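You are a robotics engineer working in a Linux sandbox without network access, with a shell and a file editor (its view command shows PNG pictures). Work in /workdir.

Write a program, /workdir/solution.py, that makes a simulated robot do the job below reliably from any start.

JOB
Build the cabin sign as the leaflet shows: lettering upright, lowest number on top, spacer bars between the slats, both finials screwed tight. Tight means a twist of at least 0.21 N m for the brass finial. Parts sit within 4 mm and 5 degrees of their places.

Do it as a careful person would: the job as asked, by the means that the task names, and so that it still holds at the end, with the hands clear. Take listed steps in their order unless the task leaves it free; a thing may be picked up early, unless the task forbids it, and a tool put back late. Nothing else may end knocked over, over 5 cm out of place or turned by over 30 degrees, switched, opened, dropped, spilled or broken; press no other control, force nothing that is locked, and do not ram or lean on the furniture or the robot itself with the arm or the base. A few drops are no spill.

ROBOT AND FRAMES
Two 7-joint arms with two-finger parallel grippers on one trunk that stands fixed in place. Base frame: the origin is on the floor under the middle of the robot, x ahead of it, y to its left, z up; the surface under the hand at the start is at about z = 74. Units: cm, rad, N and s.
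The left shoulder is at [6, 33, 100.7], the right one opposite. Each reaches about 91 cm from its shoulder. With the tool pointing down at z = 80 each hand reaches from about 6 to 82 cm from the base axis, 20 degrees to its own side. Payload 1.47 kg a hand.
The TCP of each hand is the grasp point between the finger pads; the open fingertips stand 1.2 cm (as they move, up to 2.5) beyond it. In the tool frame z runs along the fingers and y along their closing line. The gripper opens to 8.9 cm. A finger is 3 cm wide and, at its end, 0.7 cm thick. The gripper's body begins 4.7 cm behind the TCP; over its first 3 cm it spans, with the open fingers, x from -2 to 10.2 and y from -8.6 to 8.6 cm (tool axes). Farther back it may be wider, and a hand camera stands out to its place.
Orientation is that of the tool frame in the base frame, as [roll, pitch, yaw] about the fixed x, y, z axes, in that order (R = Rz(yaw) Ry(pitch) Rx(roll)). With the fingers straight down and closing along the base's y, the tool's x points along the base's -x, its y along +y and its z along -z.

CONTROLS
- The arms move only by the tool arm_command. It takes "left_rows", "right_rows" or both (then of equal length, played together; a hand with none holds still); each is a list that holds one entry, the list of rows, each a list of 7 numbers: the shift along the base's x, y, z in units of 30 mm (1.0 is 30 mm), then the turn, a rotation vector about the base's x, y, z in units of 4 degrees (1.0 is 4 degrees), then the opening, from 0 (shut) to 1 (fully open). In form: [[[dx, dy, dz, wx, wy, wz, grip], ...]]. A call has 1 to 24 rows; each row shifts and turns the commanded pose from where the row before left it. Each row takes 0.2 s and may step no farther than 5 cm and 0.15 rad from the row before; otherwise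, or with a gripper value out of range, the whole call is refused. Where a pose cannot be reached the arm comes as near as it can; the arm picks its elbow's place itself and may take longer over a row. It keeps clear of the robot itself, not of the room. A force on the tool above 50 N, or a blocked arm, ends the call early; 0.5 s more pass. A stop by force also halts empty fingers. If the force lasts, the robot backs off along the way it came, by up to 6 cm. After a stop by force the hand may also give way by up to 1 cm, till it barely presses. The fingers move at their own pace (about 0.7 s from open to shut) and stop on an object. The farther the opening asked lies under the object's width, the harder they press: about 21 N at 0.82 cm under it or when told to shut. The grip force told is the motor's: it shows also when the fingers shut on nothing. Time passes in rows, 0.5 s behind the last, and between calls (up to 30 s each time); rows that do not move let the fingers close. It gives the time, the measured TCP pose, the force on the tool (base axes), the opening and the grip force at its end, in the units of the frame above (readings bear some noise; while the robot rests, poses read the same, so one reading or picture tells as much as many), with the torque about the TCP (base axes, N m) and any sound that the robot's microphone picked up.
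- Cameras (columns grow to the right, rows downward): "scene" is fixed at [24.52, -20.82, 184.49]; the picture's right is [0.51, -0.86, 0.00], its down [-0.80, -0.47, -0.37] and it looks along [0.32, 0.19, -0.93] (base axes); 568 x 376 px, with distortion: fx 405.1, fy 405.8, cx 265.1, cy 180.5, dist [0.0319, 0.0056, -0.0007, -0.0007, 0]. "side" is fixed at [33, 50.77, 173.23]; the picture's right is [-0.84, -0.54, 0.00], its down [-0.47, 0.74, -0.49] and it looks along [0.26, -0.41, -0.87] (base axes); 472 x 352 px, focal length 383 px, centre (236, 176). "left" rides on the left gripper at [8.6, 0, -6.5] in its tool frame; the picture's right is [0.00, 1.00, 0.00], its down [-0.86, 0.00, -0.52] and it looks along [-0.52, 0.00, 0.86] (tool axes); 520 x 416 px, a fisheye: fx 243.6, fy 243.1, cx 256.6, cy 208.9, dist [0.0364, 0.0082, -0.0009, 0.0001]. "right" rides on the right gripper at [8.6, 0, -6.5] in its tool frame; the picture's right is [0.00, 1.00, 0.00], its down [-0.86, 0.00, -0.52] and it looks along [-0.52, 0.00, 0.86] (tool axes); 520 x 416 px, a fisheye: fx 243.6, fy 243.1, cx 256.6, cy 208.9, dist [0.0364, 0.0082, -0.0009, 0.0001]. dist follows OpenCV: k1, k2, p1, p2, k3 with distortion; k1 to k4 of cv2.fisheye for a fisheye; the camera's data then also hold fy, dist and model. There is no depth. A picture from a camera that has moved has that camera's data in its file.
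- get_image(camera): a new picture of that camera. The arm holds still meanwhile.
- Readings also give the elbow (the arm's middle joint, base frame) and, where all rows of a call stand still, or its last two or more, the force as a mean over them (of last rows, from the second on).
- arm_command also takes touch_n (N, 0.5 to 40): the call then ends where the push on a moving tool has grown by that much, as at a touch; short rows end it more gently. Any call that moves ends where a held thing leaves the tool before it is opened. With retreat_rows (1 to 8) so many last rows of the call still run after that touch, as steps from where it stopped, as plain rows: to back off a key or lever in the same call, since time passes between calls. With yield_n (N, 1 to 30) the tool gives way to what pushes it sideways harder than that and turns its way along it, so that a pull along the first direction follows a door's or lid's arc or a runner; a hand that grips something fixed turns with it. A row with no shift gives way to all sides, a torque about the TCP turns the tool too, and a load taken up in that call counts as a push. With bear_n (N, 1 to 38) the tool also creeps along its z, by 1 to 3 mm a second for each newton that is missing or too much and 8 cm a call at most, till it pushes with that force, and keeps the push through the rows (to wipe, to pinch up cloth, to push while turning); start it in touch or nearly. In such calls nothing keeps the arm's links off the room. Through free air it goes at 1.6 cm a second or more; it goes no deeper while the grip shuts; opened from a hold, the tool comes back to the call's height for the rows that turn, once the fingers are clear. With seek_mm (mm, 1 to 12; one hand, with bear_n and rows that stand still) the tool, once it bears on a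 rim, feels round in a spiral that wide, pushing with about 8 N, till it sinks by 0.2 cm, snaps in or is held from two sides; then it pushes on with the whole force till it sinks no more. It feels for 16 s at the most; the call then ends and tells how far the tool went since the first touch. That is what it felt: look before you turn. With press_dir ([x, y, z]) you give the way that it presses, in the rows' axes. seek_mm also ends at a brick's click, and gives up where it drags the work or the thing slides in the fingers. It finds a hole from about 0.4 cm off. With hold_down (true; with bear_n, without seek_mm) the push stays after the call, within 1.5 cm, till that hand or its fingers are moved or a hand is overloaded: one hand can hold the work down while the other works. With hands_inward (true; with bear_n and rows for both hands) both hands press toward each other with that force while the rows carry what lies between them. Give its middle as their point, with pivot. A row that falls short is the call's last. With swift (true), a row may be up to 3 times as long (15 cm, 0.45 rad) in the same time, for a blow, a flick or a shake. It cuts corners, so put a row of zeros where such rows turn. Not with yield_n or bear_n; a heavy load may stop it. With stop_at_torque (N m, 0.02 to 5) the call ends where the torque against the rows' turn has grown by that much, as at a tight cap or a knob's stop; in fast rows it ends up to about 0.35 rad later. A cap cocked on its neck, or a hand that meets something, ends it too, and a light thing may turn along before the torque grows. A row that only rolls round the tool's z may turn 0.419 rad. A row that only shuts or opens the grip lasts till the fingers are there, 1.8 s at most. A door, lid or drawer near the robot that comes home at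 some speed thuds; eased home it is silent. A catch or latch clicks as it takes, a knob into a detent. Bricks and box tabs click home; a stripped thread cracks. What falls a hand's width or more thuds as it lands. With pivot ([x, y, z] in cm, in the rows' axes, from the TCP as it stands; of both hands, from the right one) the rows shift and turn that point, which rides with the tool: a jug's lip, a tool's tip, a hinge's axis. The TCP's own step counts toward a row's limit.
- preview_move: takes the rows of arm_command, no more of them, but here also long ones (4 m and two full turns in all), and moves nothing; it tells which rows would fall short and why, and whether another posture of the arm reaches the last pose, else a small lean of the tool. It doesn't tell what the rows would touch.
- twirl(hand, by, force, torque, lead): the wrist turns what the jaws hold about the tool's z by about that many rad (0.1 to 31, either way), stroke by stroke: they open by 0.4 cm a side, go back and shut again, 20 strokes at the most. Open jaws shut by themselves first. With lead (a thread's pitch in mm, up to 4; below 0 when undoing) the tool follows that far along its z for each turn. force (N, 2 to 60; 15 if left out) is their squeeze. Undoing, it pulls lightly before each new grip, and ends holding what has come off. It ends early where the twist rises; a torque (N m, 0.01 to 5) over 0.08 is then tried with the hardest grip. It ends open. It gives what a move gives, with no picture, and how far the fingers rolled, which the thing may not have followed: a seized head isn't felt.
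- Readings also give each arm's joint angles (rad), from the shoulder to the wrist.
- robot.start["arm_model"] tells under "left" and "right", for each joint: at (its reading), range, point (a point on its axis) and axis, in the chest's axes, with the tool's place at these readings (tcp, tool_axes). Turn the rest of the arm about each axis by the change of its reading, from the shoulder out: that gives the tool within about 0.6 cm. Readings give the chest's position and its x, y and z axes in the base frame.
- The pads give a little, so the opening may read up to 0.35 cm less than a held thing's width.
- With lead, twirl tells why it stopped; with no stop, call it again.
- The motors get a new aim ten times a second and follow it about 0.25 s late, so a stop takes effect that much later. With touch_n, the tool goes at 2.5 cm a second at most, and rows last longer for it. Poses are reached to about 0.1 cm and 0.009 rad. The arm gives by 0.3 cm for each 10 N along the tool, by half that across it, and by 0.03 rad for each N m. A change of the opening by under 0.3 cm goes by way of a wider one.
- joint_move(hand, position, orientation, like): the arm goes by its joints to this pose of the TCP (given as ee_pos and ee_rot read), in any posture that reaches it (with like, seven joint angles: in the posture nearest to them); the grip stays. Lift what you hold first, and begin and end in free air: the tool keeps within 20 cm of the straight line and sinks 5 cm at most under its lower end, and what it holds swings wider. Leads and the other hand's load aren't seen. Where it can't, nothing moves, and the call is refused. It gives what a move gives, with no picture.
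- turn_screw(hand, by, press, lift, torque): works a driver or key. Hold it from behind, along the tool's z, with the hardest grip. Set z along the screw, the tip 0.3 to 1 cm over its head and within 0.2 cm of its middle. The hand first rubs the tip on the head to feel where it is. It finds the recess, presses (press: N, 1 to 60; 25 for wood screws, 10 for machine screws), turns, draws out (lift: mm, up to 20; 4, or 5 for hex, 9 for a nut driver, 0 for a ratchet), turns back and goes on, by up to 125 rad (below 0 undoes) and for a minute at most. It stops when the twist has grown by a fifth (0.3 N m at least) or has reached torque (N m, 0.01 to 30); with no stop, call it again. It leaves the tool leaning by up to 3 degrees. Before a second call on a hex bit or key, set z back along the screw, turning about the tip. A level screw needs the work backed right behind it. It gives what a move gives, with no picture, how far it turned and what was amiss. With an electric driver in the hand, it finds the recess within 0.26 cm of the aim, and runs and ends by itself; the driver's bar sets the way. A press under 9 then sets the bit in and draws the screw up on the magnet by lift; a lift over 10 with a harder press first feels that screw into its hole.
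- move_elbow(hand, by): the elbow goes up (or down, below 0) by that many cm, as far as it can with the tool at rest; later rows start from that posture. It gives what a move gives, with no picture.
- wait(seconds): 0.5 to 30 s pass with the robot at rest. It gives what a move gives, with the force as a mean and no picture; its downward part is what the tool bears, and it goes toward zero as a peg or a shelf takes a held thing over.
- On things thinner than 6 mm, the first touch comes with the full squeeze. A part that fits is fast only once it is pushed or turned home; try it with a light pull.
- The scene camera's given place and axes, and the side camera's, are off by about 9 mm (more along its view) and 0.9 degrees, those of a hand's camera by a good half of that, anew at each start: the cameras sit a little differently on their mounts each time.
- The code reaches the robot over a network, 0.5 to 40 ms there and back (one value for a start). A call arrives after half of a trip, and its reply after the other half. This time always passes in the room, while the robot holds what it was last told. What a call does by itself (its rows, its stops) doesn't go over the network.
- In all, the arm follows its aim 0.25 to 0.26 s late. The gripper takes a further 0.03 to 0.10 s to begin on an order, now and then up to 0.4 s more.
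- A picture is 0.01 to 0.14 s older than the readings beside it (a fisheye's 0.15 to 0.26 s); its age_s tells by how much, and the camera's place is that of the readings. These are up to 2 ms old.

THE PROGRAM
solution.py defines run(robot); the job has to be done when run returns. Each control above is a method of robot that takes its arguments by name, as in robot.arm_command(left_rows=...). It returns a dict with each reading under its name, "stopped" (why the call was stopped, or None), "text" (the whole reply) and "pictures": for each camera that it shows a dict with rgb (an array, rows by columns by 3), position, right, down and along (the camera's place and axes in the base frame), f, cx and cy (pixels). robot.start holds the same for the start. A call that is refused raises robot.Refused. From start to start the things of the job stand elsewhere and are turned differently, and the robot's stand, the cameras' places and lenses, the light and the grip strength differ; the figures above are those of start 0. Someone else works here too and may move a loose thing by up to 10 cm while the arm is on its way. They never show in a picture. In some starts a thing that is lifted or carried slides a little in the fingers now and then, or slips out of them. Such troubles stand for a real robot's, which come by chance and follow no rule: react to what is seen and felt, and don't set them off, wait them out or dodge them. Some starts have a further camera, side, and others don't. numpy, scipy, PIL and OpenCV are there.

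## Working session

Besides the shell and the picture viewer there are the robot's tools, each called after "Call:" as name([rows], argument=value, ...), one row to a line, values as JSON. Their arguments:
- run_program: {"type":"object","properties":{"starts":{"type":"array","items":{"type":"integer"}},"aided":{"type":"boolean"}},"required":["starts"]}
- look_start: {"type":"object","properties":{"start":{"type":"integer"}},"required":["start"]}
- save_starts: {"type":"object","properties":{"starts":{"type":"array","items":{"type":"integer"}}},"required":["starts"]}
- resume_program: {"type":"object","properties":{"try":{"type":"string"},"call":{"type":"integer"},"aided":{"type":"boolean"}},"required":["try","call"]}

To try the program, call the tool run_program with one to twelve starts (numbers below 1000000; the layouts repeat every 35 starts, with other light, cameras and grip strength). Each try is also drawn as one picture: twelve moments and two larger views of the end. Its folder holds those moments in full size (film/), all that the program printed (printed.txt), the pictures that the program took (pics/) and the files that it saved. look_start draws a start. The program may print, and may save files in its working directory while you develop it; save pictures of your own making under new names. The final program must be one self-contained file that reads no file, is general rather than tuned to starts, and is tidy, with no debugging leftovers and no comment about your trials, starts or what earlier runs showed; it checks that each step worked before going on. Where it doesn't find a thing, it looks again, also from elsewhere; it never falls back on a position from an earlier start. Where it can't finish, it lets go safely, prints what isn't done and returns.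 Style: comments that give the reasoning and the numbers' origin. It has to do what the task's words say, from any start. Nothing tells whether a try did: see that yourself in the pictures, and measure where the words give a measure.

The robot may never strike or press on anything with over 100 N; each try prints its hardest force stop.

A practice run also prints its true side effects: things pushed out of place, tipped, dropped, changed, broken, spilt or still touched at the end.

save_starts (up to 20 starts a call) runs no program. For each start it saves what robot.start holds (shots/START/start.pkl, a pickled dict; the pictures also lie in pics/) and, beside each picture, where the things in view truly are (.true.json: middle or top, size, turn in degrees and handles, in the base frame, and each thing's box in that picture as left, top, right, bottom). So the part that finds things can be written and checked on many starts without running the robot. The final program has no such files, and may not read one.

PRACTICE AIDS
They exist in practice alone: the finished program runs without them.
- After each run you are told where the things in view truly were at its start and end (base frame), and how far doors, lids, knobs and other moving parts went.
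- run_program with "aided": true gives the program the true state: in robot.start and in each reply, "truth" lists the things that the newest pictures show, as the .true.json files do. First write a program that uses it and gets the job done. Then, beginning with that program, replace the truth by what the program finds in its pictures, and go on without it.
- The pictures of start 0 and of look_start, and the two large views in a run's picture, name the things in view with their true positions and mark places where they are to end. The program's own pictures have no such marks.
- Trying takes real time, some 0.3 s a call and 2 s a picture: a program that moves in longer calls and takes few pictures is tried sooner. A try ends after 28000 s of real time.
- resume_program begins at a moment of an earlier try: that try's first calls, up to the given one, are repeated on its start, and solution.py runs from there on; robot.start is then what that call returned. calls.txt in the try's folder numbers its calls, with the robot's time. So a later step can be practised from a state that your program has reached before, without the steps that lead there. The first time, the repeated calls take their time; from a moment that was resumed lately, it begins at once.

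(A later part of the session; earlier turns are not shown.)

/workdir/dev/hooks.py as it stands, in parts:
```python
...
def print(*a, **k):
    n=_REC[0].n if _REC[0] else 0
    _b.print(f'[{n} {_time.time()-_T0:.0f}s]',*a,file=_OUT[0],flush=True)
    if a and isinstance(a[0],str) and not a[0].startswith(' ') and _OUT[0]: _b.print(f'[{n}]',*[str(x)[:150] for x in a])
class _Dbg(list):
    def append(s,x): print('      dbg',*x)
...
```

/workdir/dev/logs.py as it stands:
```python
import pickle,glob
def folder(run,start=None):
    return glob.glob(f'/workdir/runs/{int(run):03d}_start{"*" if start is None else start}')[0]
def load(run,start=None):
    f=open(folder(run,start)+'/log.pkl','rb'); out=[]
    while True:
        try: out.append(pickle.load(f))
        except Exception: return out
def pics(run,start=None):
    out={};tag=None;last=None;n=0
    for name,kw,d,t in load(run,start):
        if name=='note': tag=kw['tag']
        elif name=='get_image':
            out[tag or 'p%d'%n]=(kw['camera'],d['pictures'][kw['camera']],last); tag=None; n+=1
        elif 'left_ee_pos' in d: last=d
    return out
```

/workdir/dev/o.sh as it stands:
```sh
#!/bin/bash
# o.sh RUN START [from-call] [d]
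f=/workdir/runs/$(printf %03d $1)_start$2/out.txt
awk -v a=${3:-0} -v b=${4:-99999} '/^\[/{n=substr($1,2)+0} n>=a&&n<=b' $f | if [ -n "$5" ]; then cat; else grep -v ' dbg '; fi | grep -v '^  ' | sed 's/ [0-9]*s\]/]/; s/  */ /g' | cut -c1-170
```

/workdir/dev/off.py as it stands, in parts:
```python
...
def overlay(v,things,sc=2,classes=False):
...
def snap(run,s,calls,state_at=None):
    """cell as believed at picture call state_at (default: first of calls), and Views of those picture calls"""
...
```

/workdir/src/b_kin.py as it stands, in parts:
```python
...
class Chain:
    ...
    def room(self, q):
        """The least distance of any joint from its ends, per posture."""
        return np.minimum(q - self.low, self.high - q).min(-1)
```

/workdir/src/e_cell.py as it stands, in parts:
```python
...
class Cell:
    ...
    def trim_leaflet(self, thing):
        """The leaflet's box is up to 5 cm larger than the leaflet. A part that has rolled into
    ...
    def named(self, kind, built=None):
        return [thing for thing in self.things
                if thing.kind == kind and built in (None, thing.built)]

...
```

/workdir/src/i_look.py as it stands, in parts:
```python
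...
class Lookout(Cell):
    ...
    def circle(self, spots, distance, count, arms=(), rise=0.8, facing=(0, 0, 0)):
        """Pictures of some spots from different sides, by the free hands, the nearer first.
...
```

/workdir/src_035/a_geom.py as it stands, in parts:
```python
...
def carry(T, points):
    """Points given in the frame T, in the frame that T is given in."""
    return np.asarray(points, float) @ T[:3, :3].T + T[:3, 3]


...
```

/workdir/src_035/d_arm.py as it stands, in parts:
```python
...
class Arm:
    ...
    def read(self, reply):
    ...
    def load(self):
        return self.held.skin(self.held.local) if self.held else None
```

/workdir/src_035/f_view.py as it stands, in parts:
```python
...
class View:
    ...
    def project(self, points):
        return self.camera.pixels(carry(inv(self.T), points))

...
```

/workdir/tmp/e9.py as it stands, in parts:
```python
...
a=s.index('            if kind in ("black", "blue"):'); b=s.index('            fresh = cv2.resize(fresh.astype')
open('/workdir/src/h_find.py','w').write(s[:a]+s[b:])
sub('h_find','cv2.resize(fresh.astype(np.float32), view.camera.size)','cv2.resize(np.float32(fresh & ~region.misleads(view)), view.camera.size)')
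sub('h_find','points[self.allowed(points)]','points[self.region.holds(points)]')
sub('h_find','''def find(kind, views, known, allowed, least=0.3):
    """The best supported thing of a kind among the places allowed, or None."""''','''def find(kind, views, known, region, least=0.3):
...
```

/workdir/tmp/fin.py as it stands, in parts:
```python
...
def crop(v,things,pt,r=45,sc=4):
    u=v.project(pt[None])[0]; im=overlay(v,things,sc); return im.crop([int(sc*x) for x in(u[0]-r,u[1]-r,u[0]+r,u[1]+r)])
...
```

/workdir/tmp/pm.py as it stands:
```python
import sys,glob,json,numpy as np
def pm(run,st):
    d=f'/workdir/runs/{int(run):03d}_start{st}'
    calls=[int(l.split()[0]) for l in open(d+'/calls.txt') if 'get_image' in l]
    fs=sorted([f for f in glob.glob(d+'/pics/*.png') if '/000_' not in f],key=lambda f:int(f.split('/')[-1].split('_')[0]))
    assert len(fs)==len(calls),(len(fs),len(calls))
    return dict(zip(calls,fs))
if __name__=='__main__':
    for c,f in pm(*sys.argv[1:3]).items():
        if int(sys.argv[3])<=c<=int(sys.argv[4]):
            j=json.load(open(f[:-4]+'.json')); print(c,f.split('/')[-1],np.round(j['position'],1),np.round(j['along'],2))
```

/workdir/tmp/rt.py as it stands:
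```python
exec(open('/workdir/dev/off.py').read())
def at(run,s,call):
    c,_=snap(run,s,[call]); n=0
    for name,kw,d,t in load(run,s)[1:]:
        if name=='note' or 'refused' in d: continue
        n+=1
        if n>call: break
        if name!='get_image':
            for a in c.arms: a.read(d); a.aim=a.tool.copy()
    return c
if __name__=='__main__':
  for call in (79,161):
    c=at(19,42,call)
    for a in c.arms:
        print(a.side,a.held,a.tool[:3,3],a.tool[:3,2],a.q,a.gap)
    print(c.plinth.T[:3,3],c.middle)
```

Call:
run_program(starts=[1064,1067,1069,1073,1074,1075,1076,1077,1078,1079,1080,1081])

```text
start 1064: the program ran to its end; ended at 1313 s after 625 calls; force stops 0; side effects: none; picture: runs/038_start1064/film.png
truly, at the start (base frame, cm): sign plinth middle [69.8, 11.3, 75.8], turned -4.0 degrees; grooved post middle [76.3, -9.0, 75.7], turned -127.0 degrees; grooved post middle [77.3, 0.1, 75.7], turned -117.0 degrees; blue name slat middle [52.3, -20.0, 76.6], turned -180.0 degrees; spacer bar middle [52.0, 51.3, 76.2], turned 177.0 degrees; red name slat middle [52.3, -10.8, 76.6], turned -180.0 degrees; spacer bar middle [51.8, 47.7, 76.2], turned 177.0 degrees; black name slat middle [52.3, -24.6, 76.6], turned -180.0 degrees; spacer bar middle [51.6, 44.1, 76.2], turned 177.0 degrees; green name slat middle [52.3, -15.4, 76.6], turned -180.0 degrees; top rail middle [54.8, 38.1, 76.2], turned 177.0 degrees; brass finial middle [68.4, 49.5, 76.9], turned 87.0 degrees; brass finial middle [68.1, 43.3, 76.9], turned 87.0 degrees; spacer board middle [55.1, 43.9, 74.8], turned -93.0 degrees; slat board middle [55.8, -17.7, 75.5], turned -90.0 degrees
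truly, at the end (base frame, cm): sign plinth middle [53.6, 11.7, 75.8], turned 17.0 degrees; grooved post middle [41.2, 7.9, 86.7], turned 14.0 degrees; grooved post middle [66.1, 15.5, 86.7], turned -166.0 degrees; blue name slat middle [53.7, 11.7, 79.4], turned -163.0 degrees; spacer bar middle [53.7, 11.7, 91.4], turned -163.0 degrees; red name slat middle [53.7, 11.7, 84.2], turned -163.0 degrees; spacer bar middle [53.7, 11.7, 86.6], turned -163.0 degrees; black name slat middle [53.7, 11.7, 89.0], turned -163.0 degrees; spacer bar middle [53.7, 11.7, 81.8], turned -163.0 degrees; green name slat middle [53.7, 11.7, 93.8], turned -163.0 degrees; top rail middle [53.7, 11.7, 96.4], turned -163.0 degrees; brass finial middle [41.2, 7.9, 99.1], turned 124.0 degrees; brass finial middle [66.1, 15.5, 99.1], turned 153.0 degrees; green plaque middle [27.1, -60.0, 95.7], turned -180.0 degrees; lacquer spray button middle [-7.0, -57.0, 114.0], slid to -0.0 (shut 0.0, open 0.3); lacquer spray can middle [-7.0, -57.0, 103.8], turned -180.0 degrees
truly, parts that move: lacquer spray button slides from 0 (shut) to 3 (open) mm: -0 at the start, -0 to -0 on the way, -0 at the end
[57] drawing the plinth 15 cm nearer
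[80] drawing the plinth 8 cm nearer
[101] drawing the plinth 3 cm nearer
[122] drawing the plinth 3 cm nearer
[414] the slat 14 did not go in; trying again
[579] the finial is tightened to 0.33 N m
[620] the finial is tightened to 0.33 N m
[623] the sign is built
[625] end; cpu 237 s, wall 1822 s

start 1067: the program ran to its end; ended at 1185 s after 563 calls; force stops 0; side effects: none; picture: runs/038_start1067/film.png
truly, at the start (base frame, cm): sign plinth middle [49.8, 10.1, 75.8], turned 15.0 degrees; grooved post middle [55.6, -8.6, 76.1], turned -69.0 degrees; grooved post middle [50.0, -38.0, 76.1], turned 125.0 degrees; blue name slat middle [45.0, -24.6, 76.6], turned 178.0 degrees; spacer bar middle [46.1, 46.8, 76.2], turned 0.0 degrees; red name slat middle [45.3, -15.4, 76.6], turned 178.0 degrees; spacer bar middle [48.5, 42.9, 76.2], turned 174.0 degrees; black name slat middle [44.8, -29.2, 76.6], turned 178.0 degrees; spacer bar middle [48.2, 39.3, 76.2], turned 174.0 degrees; green name slat middle [45.1, -20.0, 76.6], turned 178.0 degrees; top rail middle [46.0, 34.1, 76.2], turned -7.0 degrees; brass finial middle [65.2, 43.8, 76.9], turned 84.0 degrees; brass finial middle [64.6, 37.6, 76.9], turned 84.0 degrees; slat board middle [48.5, -22.5, 75.5], turned -92.0 degrees; spacer board middle [51.6, 38.9, 74.8], turned -96.0 degrees
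truly, at the end (base frame, cm): sign plinth middle [49.8, 10.1, 75.8], turned 15.0 degrees; grooved post middle [37.3, 6.7, 86.7], turned 12.0 degrees; grooved post middle [62.3, 13.5, 86.7], turned -168.0 degrees; blue name slat middle [49.7, 10.1, 79.4], turned -164.0 degrees; spacer bar middle [49.8, 10.1, 91.4], turned 16.0 degrees; red name slat middle [49.7, 10.1, 84.2], turned -164.0 degrees; spacer bar middle [49.7, 10.1, 86.6], turned 16.0 degrees; black name slat middle [49.8, 10.1, 89.0], turned -164.0 degrees; spacer bar middle [49.8, 10.1, 81.8], turned -164.0 degrees; green name slat middle [49.8, 10.1, 93.8], turned -164.0 degrees; top rail middle [49.9, 10.1, 96.4], turned 16.0 degrees; brass finial middle [37.3, 6.7, 99.1], turned 65.0 degrees; brass finial middle [62.3, 13.5, 99.1], turned -119.0 degrees; green plaque middle [22.0, -65.0, 95.7], turned 180.0 degrees
[412] the slat 12 did not go in; trying again
[496] the finial did not go in; trying again
[517] the finial is tightened to 0.33 N m
[558] the finial is tightened to 0.33 N m
[561] the sign is built
[563] end; cpu 199 s, wall 1657 s

start 1069: the program ran to its end; ended at 1177 s after 554 calls; force stops 0; side effects: none; picture: runs/038_start1069/film.png
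truly, at the start (base frame, cm): sign plinth middle [53.2, -7.8, 75.8], turned 54.0 degrees; grooved post middle [66.9, -52.4, 75.7], turned -111.0 degrees; grooved post middle [68.2, -22.5, 75.7], turned 68.0 degrees; blue name slat middle [52.3, -40.0, 76.6], turned -180.0 degrees; spacer bar middle [51.5, 30.9, 76.2], turned 173.0 degrees; red name slat middle [52.3, -30.8, 76.6], turned -180.0 degrees; spacer bar middle [51.1, 27.3, 76.2], turned 173.0 degrees; black name slat middle [48.8, -49.4, 76.4], turned -150.0 degrees; spacer bar middle [50.7, 23.7, 76.2], turned 173.0 degrees; green name slat middle [52.3, -35.4, 76.6], turned -180.0 degrees; top rail middle [53.5, 17.5, 76.2], turned 173.0 degrees; brass finial middle [67.8, 28.0, 76.9], turned 83.0 degrees; brass finial middle [68.4, 22.7, 76.9], turned -8.0 degrees; spacer board middle [54.2, 23.3, 74.8], turned -97.0 degrees; slat board middle [55.8, -37.7, 75.5], turned -90.0 degrees
truly, at the end (base frame, cm): sign plinth middle [53.2, -7.8, 75.8], turned 54.0 degrees; grooved post middle [45.6, -18.4, 86.7], turned 51.0 degrees; grooved post middle [60.7, 2.8, 86.7], turned -128.0 degrees; blue name slat middle [53.2, -7.7, 79.4], turned -125.0 degrees; spacer bar middle [53.2, -7.8, 91.4], turned 55.0 degrees; red name slat middle [53.1, -7.8, 84.2], turned -125.0 degrees; spacer bar middle [53.2, -7.7, 86.6], turned -125.0 degrees; black name slat middle [53.2, -7.7, 89.0], turned -125.0 degrees; spacer bar middle [53.2, -7.7, 81.8], turned -125.0 degrees; green name slat middle [53.2, -7.7, 93.8], turned -125.0 degrees; top rail middle [53.3, -7.8, 96.4], turned -126.0 degrees; brass finial middle [45.6, -18.4, 99.1], turned -121.0 degrees; brass finial middle [60.7, 2.8, 99.1], turned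 -180.0 degrees; green plaque middle [27.1, -80.0, 95.7], turned -180.0 degrees
[503] the finial is tightened to 0.33 N m
[547] the finial is tightened to 0.33 N m
[550] the sign is built
[553] end; cpu 182 s, wall 1605 s

start 1073: the program ran to its end; ended at 1292 s after 618 calls; force stops 0; side effects: none; picture: runs/038_start1073/film.png
truly, at the start (base frame, cm): sign plinth middle [51.5, 9.3, 75.8], turned 20.0 degrees; grooved post middle [60.5, -35.8, 76.1], turned 111.0 degrees; grooved post middle [71.5, -0.4, 75.7], turned -41.0 degrees; blue name slat middle [46.3, -23.9, 76.6], turned 178.0 degrees; spacer bar middle [44.3, 47.2, 76.2], turned -6.0 degrees; red name slat middle [46.6, -14.8, 76.6], turned 178.0 degrees; spacer bar middle [47.6, 43.2, 76.2], turned -180.0 degrees; black name slat middle [41.0, -33.8, 74.6], turned 179.0 degrees; spacer bar middle [47.6, 39.6, 76.2], turned -180.0 degrees; green name slat middle [46.4, -19.3, 76.6], turned 178.0 degrees; top rail middle [51.1, 33.8, 76.2], turned -180.0 degrees; brass finial middle [64.1, 45.9, 76.9], turned 90.0 degrees; brass finial middle [64.1, 39.7, 76.9], turned 90.0 degrees; slat board middle [49.9, -21.7, 75.5], turned -92.0 degrees; spacer board middle [51.1, 39.6, 74.8], turned -90.0 degrees
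truly, at the end (base frame, cm): sign plinth middle [51.5, 9.3, 75.8], turned 20.0 degrees; grooved post middle [63.7, 13.7, 86.7], turned -164.0 degrees; grooved post middle [39.2, 5.0, 86.7], turned 17.0 degrees; blue name slat middle [51.4, 9.3, 79.4], turned -160.0 degrees; spacer bar middle [51.6, 9.4, 91.4], turned 20.0 degrees; red name slat middle [51.4, 9.3, 84.2], turned -160.0 degrees; spacer bar middle [51.5, 9.3, 86.6], turned -160.0 degrees; black name slat middle [51.6, 9.4, 89.0], turned 20.0 degrees; spacer bar middle [51.4, 9.3, 81.8], turned -160.0 degrees; green name slat middle [51.5, 9.3, 93.8], turned -160.0 degrees; top rail middle [51.6, 9.3, 96.4], turned -160.0 degrees; brass finial middle [39.2, 5.0, 99.1], turned 73.0 degrees; brass finial middle [63.7, 13.7, 99.1], turned -115.0 degrees; green plaque middle [22.1, -65.0, 95.7], turned -180.0 degrees
[570] the finial is tightened to 0.33 N m
[613] the finial is tightened to 0.33 N m
[616] the sign is built
[618] end; cpu 208 s, wall 1773 s

start 1074: the program ran to its end; ended at 1205 s after 571 calls; force stops 0; side effects: none; picture: runs/038_start1074/film.png
truly, at the start (base frame, cm): sign plinth middle [59.1, 4.4, 75.8], turned -155.0 degrees; grooved post middle [57.9, -39.9, 76.2], turned 81.0 degrees; grooved post middle [81.4, -12.3, 75.7], turned -141.0 degrees; blue name slat middle [57.3, -30.0, 76.6], turned -180.0 degrees; spacer bar middle [58.7, 41.2, 76.2], turned 178.0 degrees; red name slat middle [57.3, -20.8, 76.6], turned -180.0 degrees; spacer bar middle [58.5, 37.6, 76.2], turned 178.0 degrees; black name slat middle [57.3, -34.6, 76.6], turned -180.0 degrees; spacer bar middle [58.4, 34.0, 76.2], turned 178.0 degrees; green name slat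 middle [57.3, -25.4, 76.6], turned -180.0 degrees; top rail middle [61.6, 28.1, 76.2], turned 178.0 degrees; brass finial middle [75.1, 39.5, 76.9], turned 88.0 degrees; brass finial middle [74.9, 33.3, 76.9], turned 88.0 degrees; slat board middle [60.8, -27.7, 75.5], turned -90.0 degrees; spacer board middle [61.9, 33.9, 74.8], turned -92.0 degrees
truly, at the end (base frame, cm): sign plinth middle [57.0, 5.8, 75.8], turned -132.0 degrees; grooved post middle [48.4, -3.8, 86.7], turned 45.0 degrees; grooved post middle [65.7, 15.5, 86.7], turned -135.0 degrees; blue name slat middle [57.1, 5.9, 79.4], turned -132.0 degrees; spacer bar middle [57.1, 5.9, 91.4], turned 48.0 degrees; red name slat middle [57.1, 5.9, 84.2], turned -132.0 degrees; spacer bar middle [57.1, 5.9, 86.6], turned -132.0 degrees; black name slat middle [57.1, 5.9, 89.0], turned -132.0 degrees; spacer bar middle [57.1, 5.9, 81.8], turned 48.0 degrees; green name slat middle [57.1, 5.9, 93.8], turned -132.0 degrees; top rail middle [57.1, 5.8, 96.4], turned 48.0 degrees; brass finial middle [48.4, -3.7, 99.1], turned 102.0 degrees; brass finial middle [65.7, 15.5, 99.1], turned 125.0 degrees; green plaque middle [32.1, -70.0, 95.7], turned -180.0 degrees; lacquer spray can middle [-2.0, -67.0, 103.8], turned -180.0 degrees
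truly, parts that move: lacquer spray button slides from 0 (shut) to 3 (open) mm: -0 at the start, -0 to -0 on the way, -0 at the end
[50] drawing the plinth 3 cm nearer
[71] drawing the plinth 8 cm nearer
[181] the post did not go in; trying again
[521] the finial is tightened to 0.33 N m
[565] the finial is tightened to 0.33 N m
[568] the sign is built
[570] end; cpu 190 s, wall 1734 s

start 1075: the program ran to its end; ended at 1304 s after 625 calls; force stops 0; side effects: none; picture: runs/038_start1075/film.png
truly, at the start (base frame, cm): sign plinth middle [50.8, -8.4, 75.8], turned -146.0 degrees; grooved post middle [36.5, -55.7, 75.7], turned -38.0 degrees; grooved post middle [46.9, -48.5, 85.3], turned 110.0 degrees; blue name slat middle [46.2, -39.1, 76.6], turned 175.0 degrees; spacer bar middle [47.6, 29.5, 76.2], turned -179.0 degrees; red name slat middle [47.0, -29.9, 76.6], turned 175.0 degrees; spacer bar middle [47.7, 25.9, 76.2], turned -179.0 degrees; black name slat middle [45.8, -43.6, 76.6], turned 175.0 degrees; spacer bar middle [47.7, 22.3, 76.2], turned -179.0 degrees; green name slat middle [46.6, -34.5, 76.6], turned 175.0 degrees; top rail middle [53.0, 13.3, 76.1], turned 8.0 degrees; brass finial middle [66.0, 28.2, 76.9], turned -156.0 degrees; brass finial middle [64.2, 22.6, 76.9], turned 91.0 degrees; slat board middle [49.9, -37.1, 75.5], turned -95.0 degrees; spacer board middle [51.2, 22.4, 74.8], turned -89.0 degrees
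truly, at the end (base frame, cm): sign plinth middle [49.0, -8.1, 75.8], turned -140.0 degrees; grooved post middle [39.1, -16.5, 86.7], turned 37.0 degrees; grooved post middle [58.9, 0.4, 86.7], turned -142.0 degrees; blue name slat middle [49.1, -8.0, 79.4], turned -139.0 degrees; spacer bar middle [49.1, -8.0, 91.4], turned 41.0 degrees; red name slat middle [49.0, -8.0, 84.2], turned -139.0 degrees; spacer bar middle [49.0, -8.1, 86.6], turned -139.0 degrees; black name slat middle [49.0, -8.1, 89.0], turned -139.0 degrees; spacer bar middle [49.1, -8.0, 81.8], turned -139.0 degrees; green name slat middle [49.1, -8.0, 93.8], turned -139.0 degrees; top rail middle [49.0, -8.1, 96.4], turned 40.0 degrees; brass finial middle [39.1, -16.5, 99.1], turned -24.0 degrees; brass finial middle [58.9, 0.4, 99.1], turned -140.0 degrees; green plaque middle [22.1, -80.0, 95.7], turned -180.0 degrees
[50] drawing the plinth 3 cm nearer
[162] the post did not go in; trying again
[577] the finial is tightened to 0.33 N m
[619] the finial is tightened to 0.33 N m
[622] the sign is built
[625] end; cpu 203 s, wall 1775 s

start 1076: the program ran to its end; ended at 1401 s after 635 calls; force stops 0; side effects: none; picture: runs/038_start1076/film.png
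truly, at the start (base frame, cm): sign plinth middle [58.1, 13.9, 75.8], turned -16.0 degrees; grooved post middle [55.7, -4.0, 75.7], turned 71.0 degrees; grooved post middle [82.8, -8.0, 75.7], turned -119.0 degrees; blue name slat middle [57.3, -25.0, 76.6], turned -180.0 degrees; spacer bar middle [55.9, 45.6, 76.2], turned -175.0 degrees; red name slat middle [57.3, -15.8, 76.6], turned -180.0 degrees; spacer bar middle [56.2, 42.0, 76.2], turned -175.0 degrees; black name slat middle [51.4, -34.4, 76.4], turned -147.0 degrees; spacer bar middle [56.5, 38.4, 76.2], turned -175.0 degrees; green name slat middle [57.3, -20.4, 76.6], turned -180.0 degrees; top rail middle [60.5, 32.9, 76.2], turned -175.0 degrees; brass finial middle [73.3, 47.4, 76.9], turned 178.0 degrees; brass finial middle [73.0, 39.8, 76.9], turned 95.0 degrees; spacer board middle [60.0, 38.7, 74.8], turned -85.0 degrees; slat board middle [60.8, -22.7, 75.5], turned -90.0 degrees
truly, at the end (base frame, cm): sign plinth middle [54.4, 5.8, 75.8], turned -58.0 degrees; grooved post middle [61.2, -5.3, 86.7], turned 118.0 degrees; grooved post middle [47.6, 16.9, 86.7], turned -62.0 degrees; blue name slat middle [54.4, 5.7, 79.4], turned -58.0 degrees; spacer bar middle [54.4, 5.8, 91.4], turned 122.0 degrees; red name slat middle [54.3, 5.9, 84.2], turned 122.0 degrees; spacer bar middle [54.4, 5.8, 86.6], turned -58.0 degrees; black name slat middle [54.3, 5.9, 89.0], turned 122.0 degrees; spacer bar middle [54.4, 5.8, 81.8], turned 122.0 degrees; green name slat middle [54.4, 5.8, 93.8], turned -58.0 degrees; top rail middle [54.5, 5.8, 96.4], turned 122.0 degrees; brass finial middle [61.1, -5.3, 99.1], turned 155.0 degrees; brass finial middle [47.6, 16.9, 99.1], turned -108.0 degrees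; green plaque middle [32.1, -65.0, 95.7], turned -180.0 degrees; lacquer spray can middle [-2.0, -62.0, 103.8], turned -180.0 degrees
truly, parts that move: lacquer spray button slides from 0 (shut) to 3 (open) mm: -0 at the start, -0 to -0 on the way, -0 at the end
[51] drawing the plinth 9 cm nearer
[91] the post has been moved to a free spot
[91] drawing the plinth 10 cm nearer
[396] the slat 14 did not go in; trying again
[565] the finial is tightened to 0.33 N m
[590] the finial has been moved to a free spot
[630] the finial is tightened to 0.33 N m
[633] the sign is built
[635] end; cpu 258 s, wall 1962 s

start 1077: the program ran to its end; ended at 1209 s after 575 calls; force stops 0; side effects: none; picture: runs/038_start1077/film.png
truly, at the start (base frame, cm): sign plinth middle [33.8, -3.2, 75.8], turned -99.0 degrees; grooved post middle [65.3, -49.0, 75.7], turned -56.0 degrees; grooved post middle [63.1, -11.2, 75.7], turned -135.0 degrees; blue name slat middle [42.3, -35.0, 76.6], turned -180.0 degrees; spacer bar middle [41.4, 35.2, 76.2], turned 178.0 degrees; red name slat middle [44.8, -23.8, 76.6], turned 180.0 degrees; spacer bar middle [41.3, 31.6, 76.2], turned 178.0 degrees; black name slat middle [39.9, -44.4, 75.8], turned 0.0 degrees; spacer bar middle [41.2, 28.0, 76.2], turned 178.0 degrees; green name slat middle [42.3, -30.4, 76.6], turned -180.0 degrees; top rail middle [46.6, 40.8, 74.6], turned 2.0 degrees; brass finial middle [57.9, 33.6, 76.9], turned 88.0 degrees; brass finial middle [58.4, 28.4, 76.9], turned -109.0 degrees; spacer board middle [44.6, 27.9, 74.8], turned -92.0 degrees; slat board middle [45.8, -32.7, 75.5], turned -90.0 degrees; cabin sign leaflet middle [75.5, 28.3, 87.3], turned -94.0 degrees
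truly, at the end (base frame, cm): sign plinth middle [33.8, -3.2, 75.8], turned -99.0 degrees; grooved post middle [31.7, -16.0, 86.7], turned 78.0 degrees; grooved post middle [35.8, 9.6, 86.7], turned -102.0 degrees; blue name slat middle [33.8, -3.1, 79.4], turned -99.0 degrees; spacer bar middle [33.8, -3.2, 91.4], turned 81.0 degrees; red name slat middle [33.8, -3.3, 84.2], turned 81.0 degrees; spacer bar middle [33.8, -3.2, 86.6], turned -99.0 degrees; black name slat middle [33.8, -3.3, 89.0], turned 81.0 degrees; spacer bar middle [33.8, -3.3, 81.8], turned -99.0 degrees; green name slat middle [33.8, -3.2, 93.8], turned -99.0 degrees; top rail middle [33.7, -3.2, 96.4], turned -99.0 degrees; brass finial middle [35.8, 9.6, 99.1], turned -65.0 degrees; brass finial middle [31.8, -16.0, 99.1], turned 53.0 degrees; green plaque middle [17.1, -75.0, 95.7], turned -180.0 degrees
[77] the post did not go in; trying again
[131] the post did not go in; trying again
[530] the finial is tightened to 0.33 N m
[570] the finial is tightened to 0.33 N m
[573] the sign is built
[575] end; cpu 195 s, wall 1718 s

start 1078: the program ran to its end; ended at 1134 s after 551 calls; force stops 0; side effects: none; picture: runs/038_start1078/film.png
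truly, at the start (base frame, cm): sign plinth middle [39.6, 6.6, 75.8], turned 171.0 degrees; grooved post middle [46.5, -8.8, 75.7], turned 68.0 degrees; grooved post middle [32.1, -42.2, 76.1], turned 111.0 degrees; blue name slat middle [36.2, -29.6, 76.6], turned 173.0 degrees; spacer bar middle [36.8, 40.6, 76.2], turned -174.0 degrees; red name slat middle [37.4, -20.5, 76.6], turned 173.0 degrees; spacer bar middle [37.2, 37.0, 76.2], turned -174.0 degrees; black name slat middle [35.6, -34.1, 76.6], turned 173.0 degrees; spacer bar middle [37.5, 33.4, 76.2], turned -174.0 degrees; green name slat middle [36.8, -25.0, 76.6], turned 173.0 degrees; top rail middle [41.6, 28.0, 76.2], turned -174.0 degrees; brass finial middle [53.3, 41.2, 76.9], turned 96.0 degrees; brass finial middle [54.0, 35.1, 76.9], turned 96.0 degrees; spacer board middle [41.0, 33.7, 74.8], turned -84.0 degrees; slat board middle [39.9, -27.8, 75.5], turned -97.0 degrees; cabin sign leaflet middle [70.7, 32.5, 87.3], turned -92.0 degrees
truly, at the end (base frame, cm): sign plinth middle [39.6, 6.6, 75.8], turned 171.0 degrees; grooved post middle [52.4, 4.7, 86.7], turned 169.0 degrees; grooved post middle [26.8, 8.6, 86.7], turned -12.0 degrees; blue name slat middle [39.6, 6.6, 79.4], turned 171.0 degrees; spacer bar middle [39.6, 6.7, 91.4], turned 171.0 degrees; red name slat middle [39.7, 6.6, 84.2], turned 171.0 degrees; spacer bar middle [39.6, 6.7, 86.6], turned 171.0 degrees; black name slat middle [39.7, 6.7, 89.0], turned 171.0 degrees; spacer bar middle [39.7, 6.6, 81.8], turned 172.0 degrees; green name slat middle [39.7, 6.7, 93.8], turned 171.0 degrees; top rail middle [39.6, 6.7, 96.4], turned 172.0 degrees; brass finial middle [26.8, 8.7, 99.1], turned -86.0 degrees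; brass finial middle [52.4, 4.7, 99.1], turned -75.0 degrees; green plaque middle [12.0, -70.0, 95.7], turned 180.0 degrees; spacer board middle [41.0, 33.7, 74.8], turned -84.0 degrees; slat board middle [39.9, -27.8, 75.5], turned -97.0 degrees
[74] the post did not go in; trying again
[200] the spacer did not go in; trying again
[209] the spacer did not go in; trying again
[319] the slat 14 did not go in; trying again
[328] the slat 14 did not go in; trying again
[337] the slat 14 did not go in; trying again
[504] the finial is tightened to 0.33 N m
[546] the finial is tightened to 0.33 N m
[549] the sign is built
[551] end; cpu 182 s, wall 1666 s

start 1079: the program ran to its end; ended at 1683 s after 815 calls; force stops 0; side effects: none; picture: runs/038_start1079/film.png
truly, at the start (base frame, cm): sign plinth middle [58.7, 0.1, 75.8], turned -48.0 degrees; grooved post middle [65.1, -42.4, 76.1], turned 68.0 degrees; grooved post middle [84.3, -31.7, 75.7], turned -156.0 degrees; blue name slat middle [57.3, -30.0, 76.6], turned -180.0 degrees; spacer bar middle [57.9, 40.8, 76.2], turned -175.0 degrees; red name slat middle [57.3, -20.8, 76.6], turned -180.0 degrees; spacer bar middle [58.3, 37.2, 76.2], turned -175.0 degrees; black name slat middle [57.3, -34.6, 76.6], turned -180.0 degrees; spacer bar middle [58.6, 33.7, 76.2], turned -175.0 degrees; green name slat middle [57.3, -25.4, 76.6], turned -180.0 degrees; top rail middle [62.6, 28.2, 76.2], turned -175.0 degrees; brass finial middle [74.5, 41.4, 76.9], turned 95.0 degrees; brass finial middle [75.0, 35.2, 76.9], turned 95.0 degrees; spacer board middle [62.1, 34.0, 74.8], turned -85.0 degrees; slat board middle [60.8, -27.7, 75.5], turned -90.0 degrees; cabin sign leaflet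 middle [90.8, 33.8, 87.3], turned -90.0 degrees
truly, at the end (base frame, cm): sign plinth middle [50.0, 3.0, 75.8], turned -83.0 degrees; grooved post middle [51.6, -9.9, 86.7], turned 95.0 degrees; grooved post middle [48.3, 15.9, 86.7], turned -82.0 degrees; blue name slat middle [50.0, 2.9, 79.4], turned -82.0 degrees; spacer bar middle [50.0, 3.1, 91.4], turned 97.0 degrees; red name slat middle [50.0, 3.0, 84.2], turned -83.0 degrees; spacer bar middle [50.0, 3.0, 86.6], turned 97.0 degrees; black name slat middle [50.0, 2.9, 89.0], turned -83.0 degrees; spacer bar middle [49.9, 3.1, 81.8], turned 98.0 degrees; green name slat middle [50.0, 2.9, 93.8], turned -83.0 degrees; top rail middle [50.0, 3.0, 96.4], turned 98.0 degrees; brass finial middle [51.6, -9.9, 99.1], turned 48.0 degrees; brass finial middle [79.7, 38.5, 75.4], turned 1.0 degrees; cabin sign leaflet middle [90.8, 33.8, 87.3], turned -90.0 degrees; spacer board middle [62.1, 34.0, 74.8], turned -85.0 degrees; green plaque middle [32.1, -70.0, 95.7], turned -180.0 degrees
truly, parts that move: lacquer spray button slides from 0 (shut) to 3 (open) mm: -0 at the start, -0 to -0 on the way, -0 at the end
[52] drawing the plinth 16 cm nearer
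[535] the finial is tightened to 0.33 N m
[815] CRASH RuntimeError('dev cap')
[815] end; cpu 564 s, wall 2313 s

start 1080: the program ran to its end; ended at 1366 s after 636 calls; force stops 0; side effects: none; picture: runs/038_start1080/film.png
truly, at the start (base frame, cm): sign plinth middle [55.0, 8.7, 75.8], turned 63.0 degrees; grooved post middle [72.3, -33.8, 85.3], turned 8.0 degrees; grooved post middle [78.9, -31.9, 76.1], turned 169.0 degrees; blue name slat middle [57.3, -25.0, 76.6], turned 180.0 degrees; spacer bar middle [57.7, 46.0, 76.2], turned -178.0 degrees; red name slat middle [57.3, -15.8, 76.6], turned 180.0 degrees; spacer bar middle [57.8, 42.4, 76.2], turned -178.0 degrees; black name slat middle [52.8, -35.9, 74.6], turned 169.0 degrees; spacer bar middle [57.9, 38.8, 76.2], turned -178.0 degrees; green name slat middle [57.3, -20.4, 76.6], turned 180.0 degrees; top rail middle [61.6, 33.2, 76.2], turned -178.0 degrees; brass finial middle [74.2, 45.6, 76.9], turned 92.0 degrees; brass finial middle [74.4, 39.4, 76.9], turned 92.0 degrees; spacer board middle [61.4, 39.0, 74.8], turned -88.0 degrees; slat board middle [60.8, -22.7, 75.5], turned -90.0 degrees
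truly, at the end (base frame, cm): sign plinth middle [55.0, 8.7, 75.8], turned 63.0 degrees; grooved post middle [49.0, -2.8, 86.7], turned 60.0 degrees; grooved post middle [60.9, 20.3, 86.7], turned -120.0 degrees; blue name slat middle [55.0, 8.8, 79.4], turned -117.0 degrees; spacer bar middle [55.0, 8.8, 91.4], turned 63.0 degrees; red name slat middle [54.9, 8.7, 84.2], turned -117.0 degrees; spacer bar middle [55.0, 8.8, 86.6], turned -117.0 degrees; black name slat middle [55.0, 8.8, 89.0], turned -117.0 degrees; spacer bar middle [55.0, 8.7, 81.8], turned -117.0 degrees; green name slat middle [55.0, 8.8, 93.8], turned -117.0 degrees; top rail middle [55.1, 8.7, 96.4], turned -117.0 degrees; brass finial middle [49.0, -2.8, 99.1], turned -143.0 degrees; brass finial middle [60.9, 20.3, 99.1], turned 162.0 degrees; green plaque middle [32.0, -65.0, 95.7], turned 180.0 degrees; lacquer spray can middle [-2.0, -62.0, 103.8], turned 180.0 degrees
truly, parts that move: lacquer spray button slides from 0 (shut) to 3 (open) mm: -0 at the start, -0 to -0 on the way, -0 at the end
[172] the post has been moved to a free spot
[458] the slat 12 did not go in; trying again
[557] the finial is tightened to 0.33 N m
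[594] the finial did not go in; trying again
[610] the finial did not go in; trying again
[631] the finial is tightened to 0.33 N m
[634] the sign is built
[636] end; cpu 194 s, wall 1848 s

start 1081: the program ran to its end; ended at 1225 s after 595 calls; force stops 0; side effects: none; picture: runs/038_start1081/film.png
truly, at the start (base frame, cm): sign plinth middle [47.5, 7.1, 75.8], turned -171.0 degrees; grooved post middle [42.4, -14.4, 75.7], turned 38.0 degrees; grooved post middle [69.8, -23.0, 75.7], turned 20.0 degrees; blue name slat middle [45.2, -34.9, 76.6], turned 174.0 degrees; spacer bar middle [48.8, 36.4, 76.2], turned 175.0 degrees; red name slat middle [46.1, -25.7, 76.6], turned 174.0 degrees; spacer bar middle [48.5, 32.9, 76.2], turned 175.0 degrees; black name slat middle [44.8, -39.5, 76.6], turned 174.0 degrees; spacer bar middle [48.1, 29.3, 76.2], turned 175.0 degrees; green name slat middle [45.7, -30.3, 76.6], turned 174.0 degrees; top rail middle [51.1, 23.2, 76.2], turned 175.0 degrees; brass finial middle [65.1, 34.0, 76.9], turned 85.0 degrees; brass finial middle [64.6, 27.8, 76.9], turned 85.0 degrees; slat board middle [48.9, -32.9, 75.5], turned -96.0 degrees; spacer board middle [51.6, 29.0, 74.8], turned -95.0 degrees
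truly, at the end (base frame, cm): sign plinth middle [47.5, 7.1, 75.8], turned -171.0 degrees; grooved post middle [60.3, 9.1, 86.7], turned -174.0 degrees; grooved post middle [34.7, 5.0, 86.7], turned 6.0 degrees; blue name slat middle [47.5, 7.1, 79.4], turned -171.0 degrees; spacer bar middle [47.5, 7.0, 91.4], turned -171.0 degrees; red name slat middle [47.5, 7.1, 84.2], turned -171.0 degrees; spacer bar middle [47.5, 7.0, 86.6], turned -171.0 degrees; black name slat middle [47.6, 7.1, 89.0], turned 9.0 degrees; spacer bar middle [47.6, 7.1, 81.8], turned -171.0 degrees; green name slat middle [47.6, 7.0, 93.8], turned -171.0 degrees; top rail middle [47.6, 7.1, 96.4], turned -171.0 degrees; brass finial middle [60.3, 9.1, 99.1], turned 166.0 degrees; brass finial middle [34.7, 5.0, 99.1], turned -114.0 degrees; green plaque middle [22.1, -75.0, 95.7], turned -180.0 degrees
[124] the post did not go in; trying again
[133] the post did not go in; trying again
[142] the post did not go in; trying again
[153] the post did not go in; trying again
[162] the post did not go in; trying again
[548] the finial is tightened to 0.33 N m
[590] the finial is tightened to 0.33 N m
[593] the sign is built
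[595] end; cpu 202 s, wall 1758 s
```

```bash
cd /workdir; dev/o.sh 38 1079 535 | head -60; grep -c "" runs/038_start1079/out.txt; tail -5 dev/hooks.py; grep -n "dev cap" dev/*.py; sed -n '538,640p' runs/038_start1079/calls.txt | awk '{printf "%s:%s ",$1,substr($4,1,5)}'
```

```text
[535] the finial is tightened to 0.33 N m
[538] built True [-0.06 -0.02 0.11] [0. 0.91 0. ]
[538] == checkpoint finial
[548] no hand can take the finial to its place
[548] there is no room to draw the finial out
[560] review finial [79.94 37.88 75.46] False lost
[560] == checkpoint finial
[570] no hand can take the finial to its place
[570] there is no room to draw the finial out
[582] review finial [79.96 37.88 75.43] False lost
[617] review finial [79.95 37.89 75.45] False lost
[617] == checkpoint finial
[627] no hand can take the finial to its place
[627] there is no room to draw the finial out
[638] review finial [79.96 37.85 75.45] False lost
[638] == checkpoint finial
[647] no hand can take the finial to its place
[647] there is no room to draw the finial out
[658] review finial [79.96 37.86 75.48] False lost
[658] == checkpoint finial
[667] no hand can take the finial to its place
[667] there is no room to draw the finial out
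[678] review finial [79.98 37.85 75.44] False lost
[711] review finial [79.97 37.87 75.46] False lost
[711] == checkpoint finial
[721] no hand can take the finial to its place
[721] there is no room to draw the finial out
[732] review finial [79.96 37.84 75.43] False lost
[732] == checkpoint finial
[741] no hand can take the finial to its place
[741] there is no room to draw the finial out
[752] review finial [79.98 37.87 75.45] False lost
[752] == checkpoint finial
[761] no hand can take the finial to its place
[761] there is no room to draw the finial out
[772] review finial [79.95 37.84 75.46] False lost
[805] review finial [79.94 37.87 75.46] False lost
[805] == checkpoint finial
[815] no hand can take the finial to its place
[815] there is no room to draw the finial out
[815] Traceback (most recent call last):
RuntimeError: dev cap

[815] CRASH RuntimeError('dev cap')
[815] end; cpu 564 s, wall 2313 s
598
def _recover2(c):
    _TROUBLES[0]+=1
    if _TROUBLES[0]>9 or _REC[0].n-_CALL0>1100: raise RuntimeError('dev cap')
    return _recover(c)
Builder.recover=_recover2
dev/hooks.py:51:    if _TROUBLES[0]>9 or _REC[0].n-_CALL0>1100: raise RuntimeError('dev cap')
538:get_i 539:joint 540:arm_c 541:wait 542:get_i 543:joint 544:wait 545:get_i 546:joint 547:wait 548:get_i 549:wait 550:wait 551:joint 552:wait 553:get_i 554:joint 555:wait 556:get_i 557:joint 558:joint 559:wait 560:get_i 561:joint 562:wait 563:get_i 564:joint 565:joint 566:wait 567:get_i 568:joint 569:wait 570:get_i 571:wait 572:wait 573:joint 574:wait 575:get_i 576:joint 577:wait 578:get_i 579:joint 580:joint 581:wait 582:get_i 583:joint 584:joint 585:wait 586:get_i 587:joint 588:wait 589:get_i 590:joint 591:joint 592:wait 593:get_i 594:joint 595:wait 596:get_i 597:joint 598:wait 599:get_i 600:joint 601:wait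 602:get_i 603:joint 604:wait 605:get_i 606:joint 607:wait 608:get_i 609:joint 610:wait 611:get_i 612:joint 613:wait 614:get_i 615:joint 616:wait 617:get_i 618:joint 619:wait 620:get_i 621:joint 622:joint 623:wait 624:get_i 625:joint 626:wait 627:get_i 628:wait 629:wait 630:joint 631:wait 632:get_i 633:joint 634:wait 635:get_i 636:joint 637:wait 638:get_i 639:joint 640:wait 
```

View /workdir/runs/038_start1079/film.png

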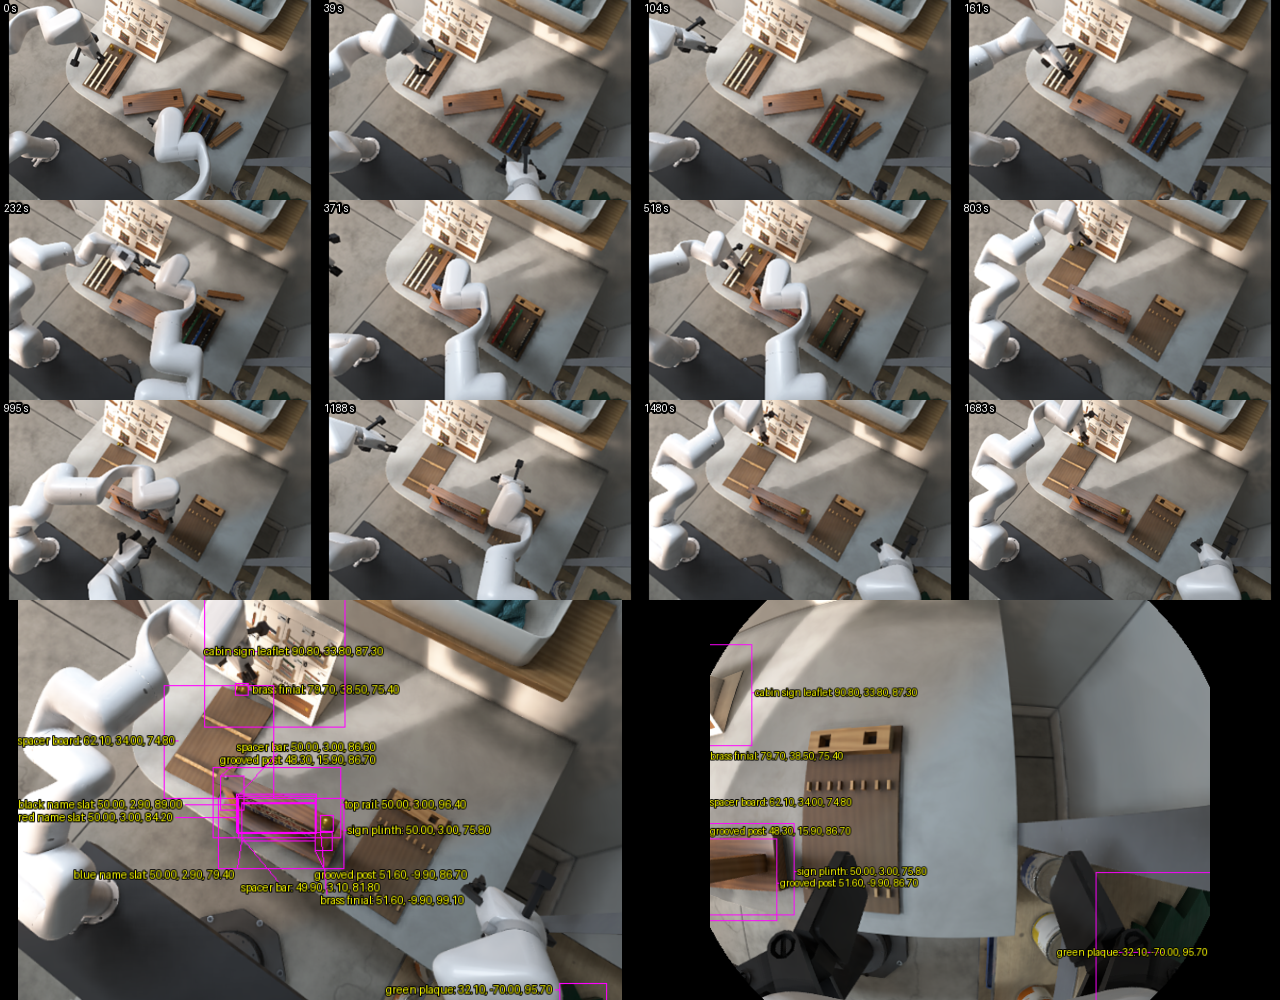

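```bash
cd /workdir && export OMP_NUM_THREADS=1; dev/o.sh 38 1079 440 535 | grep -v "off\|at 0.3\|entered\|twirl" | head -30; cat > tmp/q.py <<'EOF'
exec(open('/workdir/dev/off.py').read())
L=load(38,1079); last=None
for name,kw,d,t in L:
    if name=='note' and kw['tag']=='look':
        f=[(np.array(T)[:3,3].round(0).tolist(),round(np.array(T)[2,2],1),h,sure) for k,T,h,l,sure,b in d[1] if k=='finial']
        if f!=last and d[0]<560: print(d[0],f)
        last=f
EOF
python tmp/q.py; python tmp/pm.py 38 1079 440 510 | grep left
```

```text
[457] seat [-0.5 0.2 0.1] [-0.14 0.06 0.01]
[462] built True [-0.13 0. 0.04] [-0. 0.12 -0.21]
[462] plinth was [49.94 2.99 75.8 ] [ 13.49 -99.09]
[475] review plinth [49.94 2.94 75.8 ] True lost
[475] plinth is [49.94 2.94 75.8 ] [ 12.89 -99.17]
[475] == checkpoint finial
[483] the finial has slipped out of the fingers
[496] review finial [79.96 37.86 75.41] False lost
[496] == checkpoint finial
[525] pull 1.01 [ 0.07 0.43 -4.28]
[530] plumb [ 0.04 -0.08 0.54] [-0.04 -0. 1. ] [ 0.2 0. -0.7]
[535] the finial is tightened to 0.33 N m
5 []
40 [([74.0, 41.0, 78.0], np.float64(1.0), None, False), ([75.0, 35.0, 78.0], np.float64(1.0), None, False)]
57 [([74.0, 41.0, 78.0], np.float64(1.0), None, True), ([75.0, 35.0, 78.0], np.float64(1.0), None, True)]
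490 [([74.0, 41.0, 78.0], np.float64(1.0), None, True), ([75.0, 35.0, 85.0], np.float64(1.0), None, False)]
499 [([74.0, 41.0, 78.0], np.float64(1.0), None, True), ([80.0, 38.0, 75.0], np.float64(0.0), None, False)]
512 [([-0.0, 0.0, 1.0], np.float64(-1.0), 'left', True), ([80.0, 38.0, 75.0], np.float64(0.0), None, False)]
537 [([52.0, -10.0, 100.0], np.float64(1.0), None, True), ([80.0, 38.0, 75.0], np.float64(0.0), None, False)]
444 490_left.png [ 51.1  -5.5 109.4] [-0.07  0.51 -0.86]
449 495_left.png [ 51.   -5.5 108.3] [-0.06  0.51 -0.86]
454 500_left.png [ 51.   -5.4 106.9] [-0.06  0.51 -0.86]
461 508_left.png [ 51.   -5.5 109.9] [-0.06  0.51 -0.86]
468 515_left.png [ 38.4 -16.9 106.7] [ 0.38  0.66 -0.64]
472 519_left.png [65.3 29.5 99.7] [-0.59 -0.51 -0.62]
475 522_left.png [ 32.4  17.8 106.6] [ 0.59 -0.16 -0.79]
478 525_left.png [75.  26.6 92. ] [ 0.    0.52 -0.86]
490 538_left.png [ 63.7  15.4 106.7] [ 0.38  0.66 -0.64]
493 541_left.png [68.9 70.9 90.8] [-0.1  -0.91 -0.41]
496 544_left.png [ 77.3  47.4 112. ] [-0.31 -0.25 -0.92]
499 547_left.png [70.2 48.8 92.1] [ 0.26 -0.45 -0.86]
```

```bash
cd /workdir && export OMP_NUM_THREADS=1; cat > tmp/q.py <<'EOF'
exec(open('/workdir/tmp/rt.py').read().split("if __name")[0])
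c,views=snap(38,1079,[542,545,548],553)
f=c.named('finial',built=False)[0]
print(f.T, c.room[-1], c.named('spacer board')[0].T[:3,3], c.named('spacer board')[0].shape.boxes)
c.trim_leaflet(f); print(c.room[-1])
ims=[]
for v in views:
    im=overlay(v,c.things,2); d=np.array(im)
    T,h=c.room[-1]
    pts=carry(T,np.array([(-h[0],y,z) for y in np.linspace(-h[1],h[1],50) for z in np.linspace(-h[2],h[2],36)])); pts=pts[(pts[:,2]>73.6)&(pts[:,2]<74.5)]
    for u in v.project(pts): cv2.circle(d,tuple(np.round(u*2).astype(int).tolist()),2,(255,0,0),-1)
    u=v.project(f.T[None,:3,3])[0]*2
    ims.append(Image.fromarray(d).crop([int(x) for x in(u[0]-200,u[1]-200,u[0]+200,u[1]+200)]))
out=Image.new('RGB',(1200,400))
for k,im in enumerate(ims): out.paste(im,(400*k,0))
out.save('tmp/a.png')
EOF
python tmp/q.py
```

```text
[[ 0.02 -0.95  0.3  79.92]
 [ 0.05 -0.3  -0.95 37.86]
 [ 1.    0.04  0.04 75.43]
 [ 0.    0.    0.    1.  ]] (array([[ 0.87,  0.  ,  0.48, 90.31],
       [ 0.  ,  1.  ,  0.  , 33.97],
       [-0.48,  0.  ,  0.87, 84.31],
       [ 0.  ,  0.  ,  0.  ,  1.  ]]), array([ 4. , 24.5, 17.5])) [62.02 33.97 74.4 ] [(array([0., 0., 0.]), array([16.5,  9.5,  0.4]), 'board'), (array([-11. ,   0.5,   0.8]), array([0.45, 8.5 , 0.4 ]), 'pine'), (array([4.2, 0.5, 0.8]), array([0.45, 8.5 , 0.4 ]), 'pine')]
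(array([[ 0.87,  0.  ,  0.48, 90.56],
       [ 0.  ,  1.  ,  0.  , 33.97],
       [-0.48,  0.  ,  0.87, 84.17],
       [ 0.  ,  0.  ,  0.  ,  1.  ]]), array([ 3.71, 24.5 , 17.5 ]))
```

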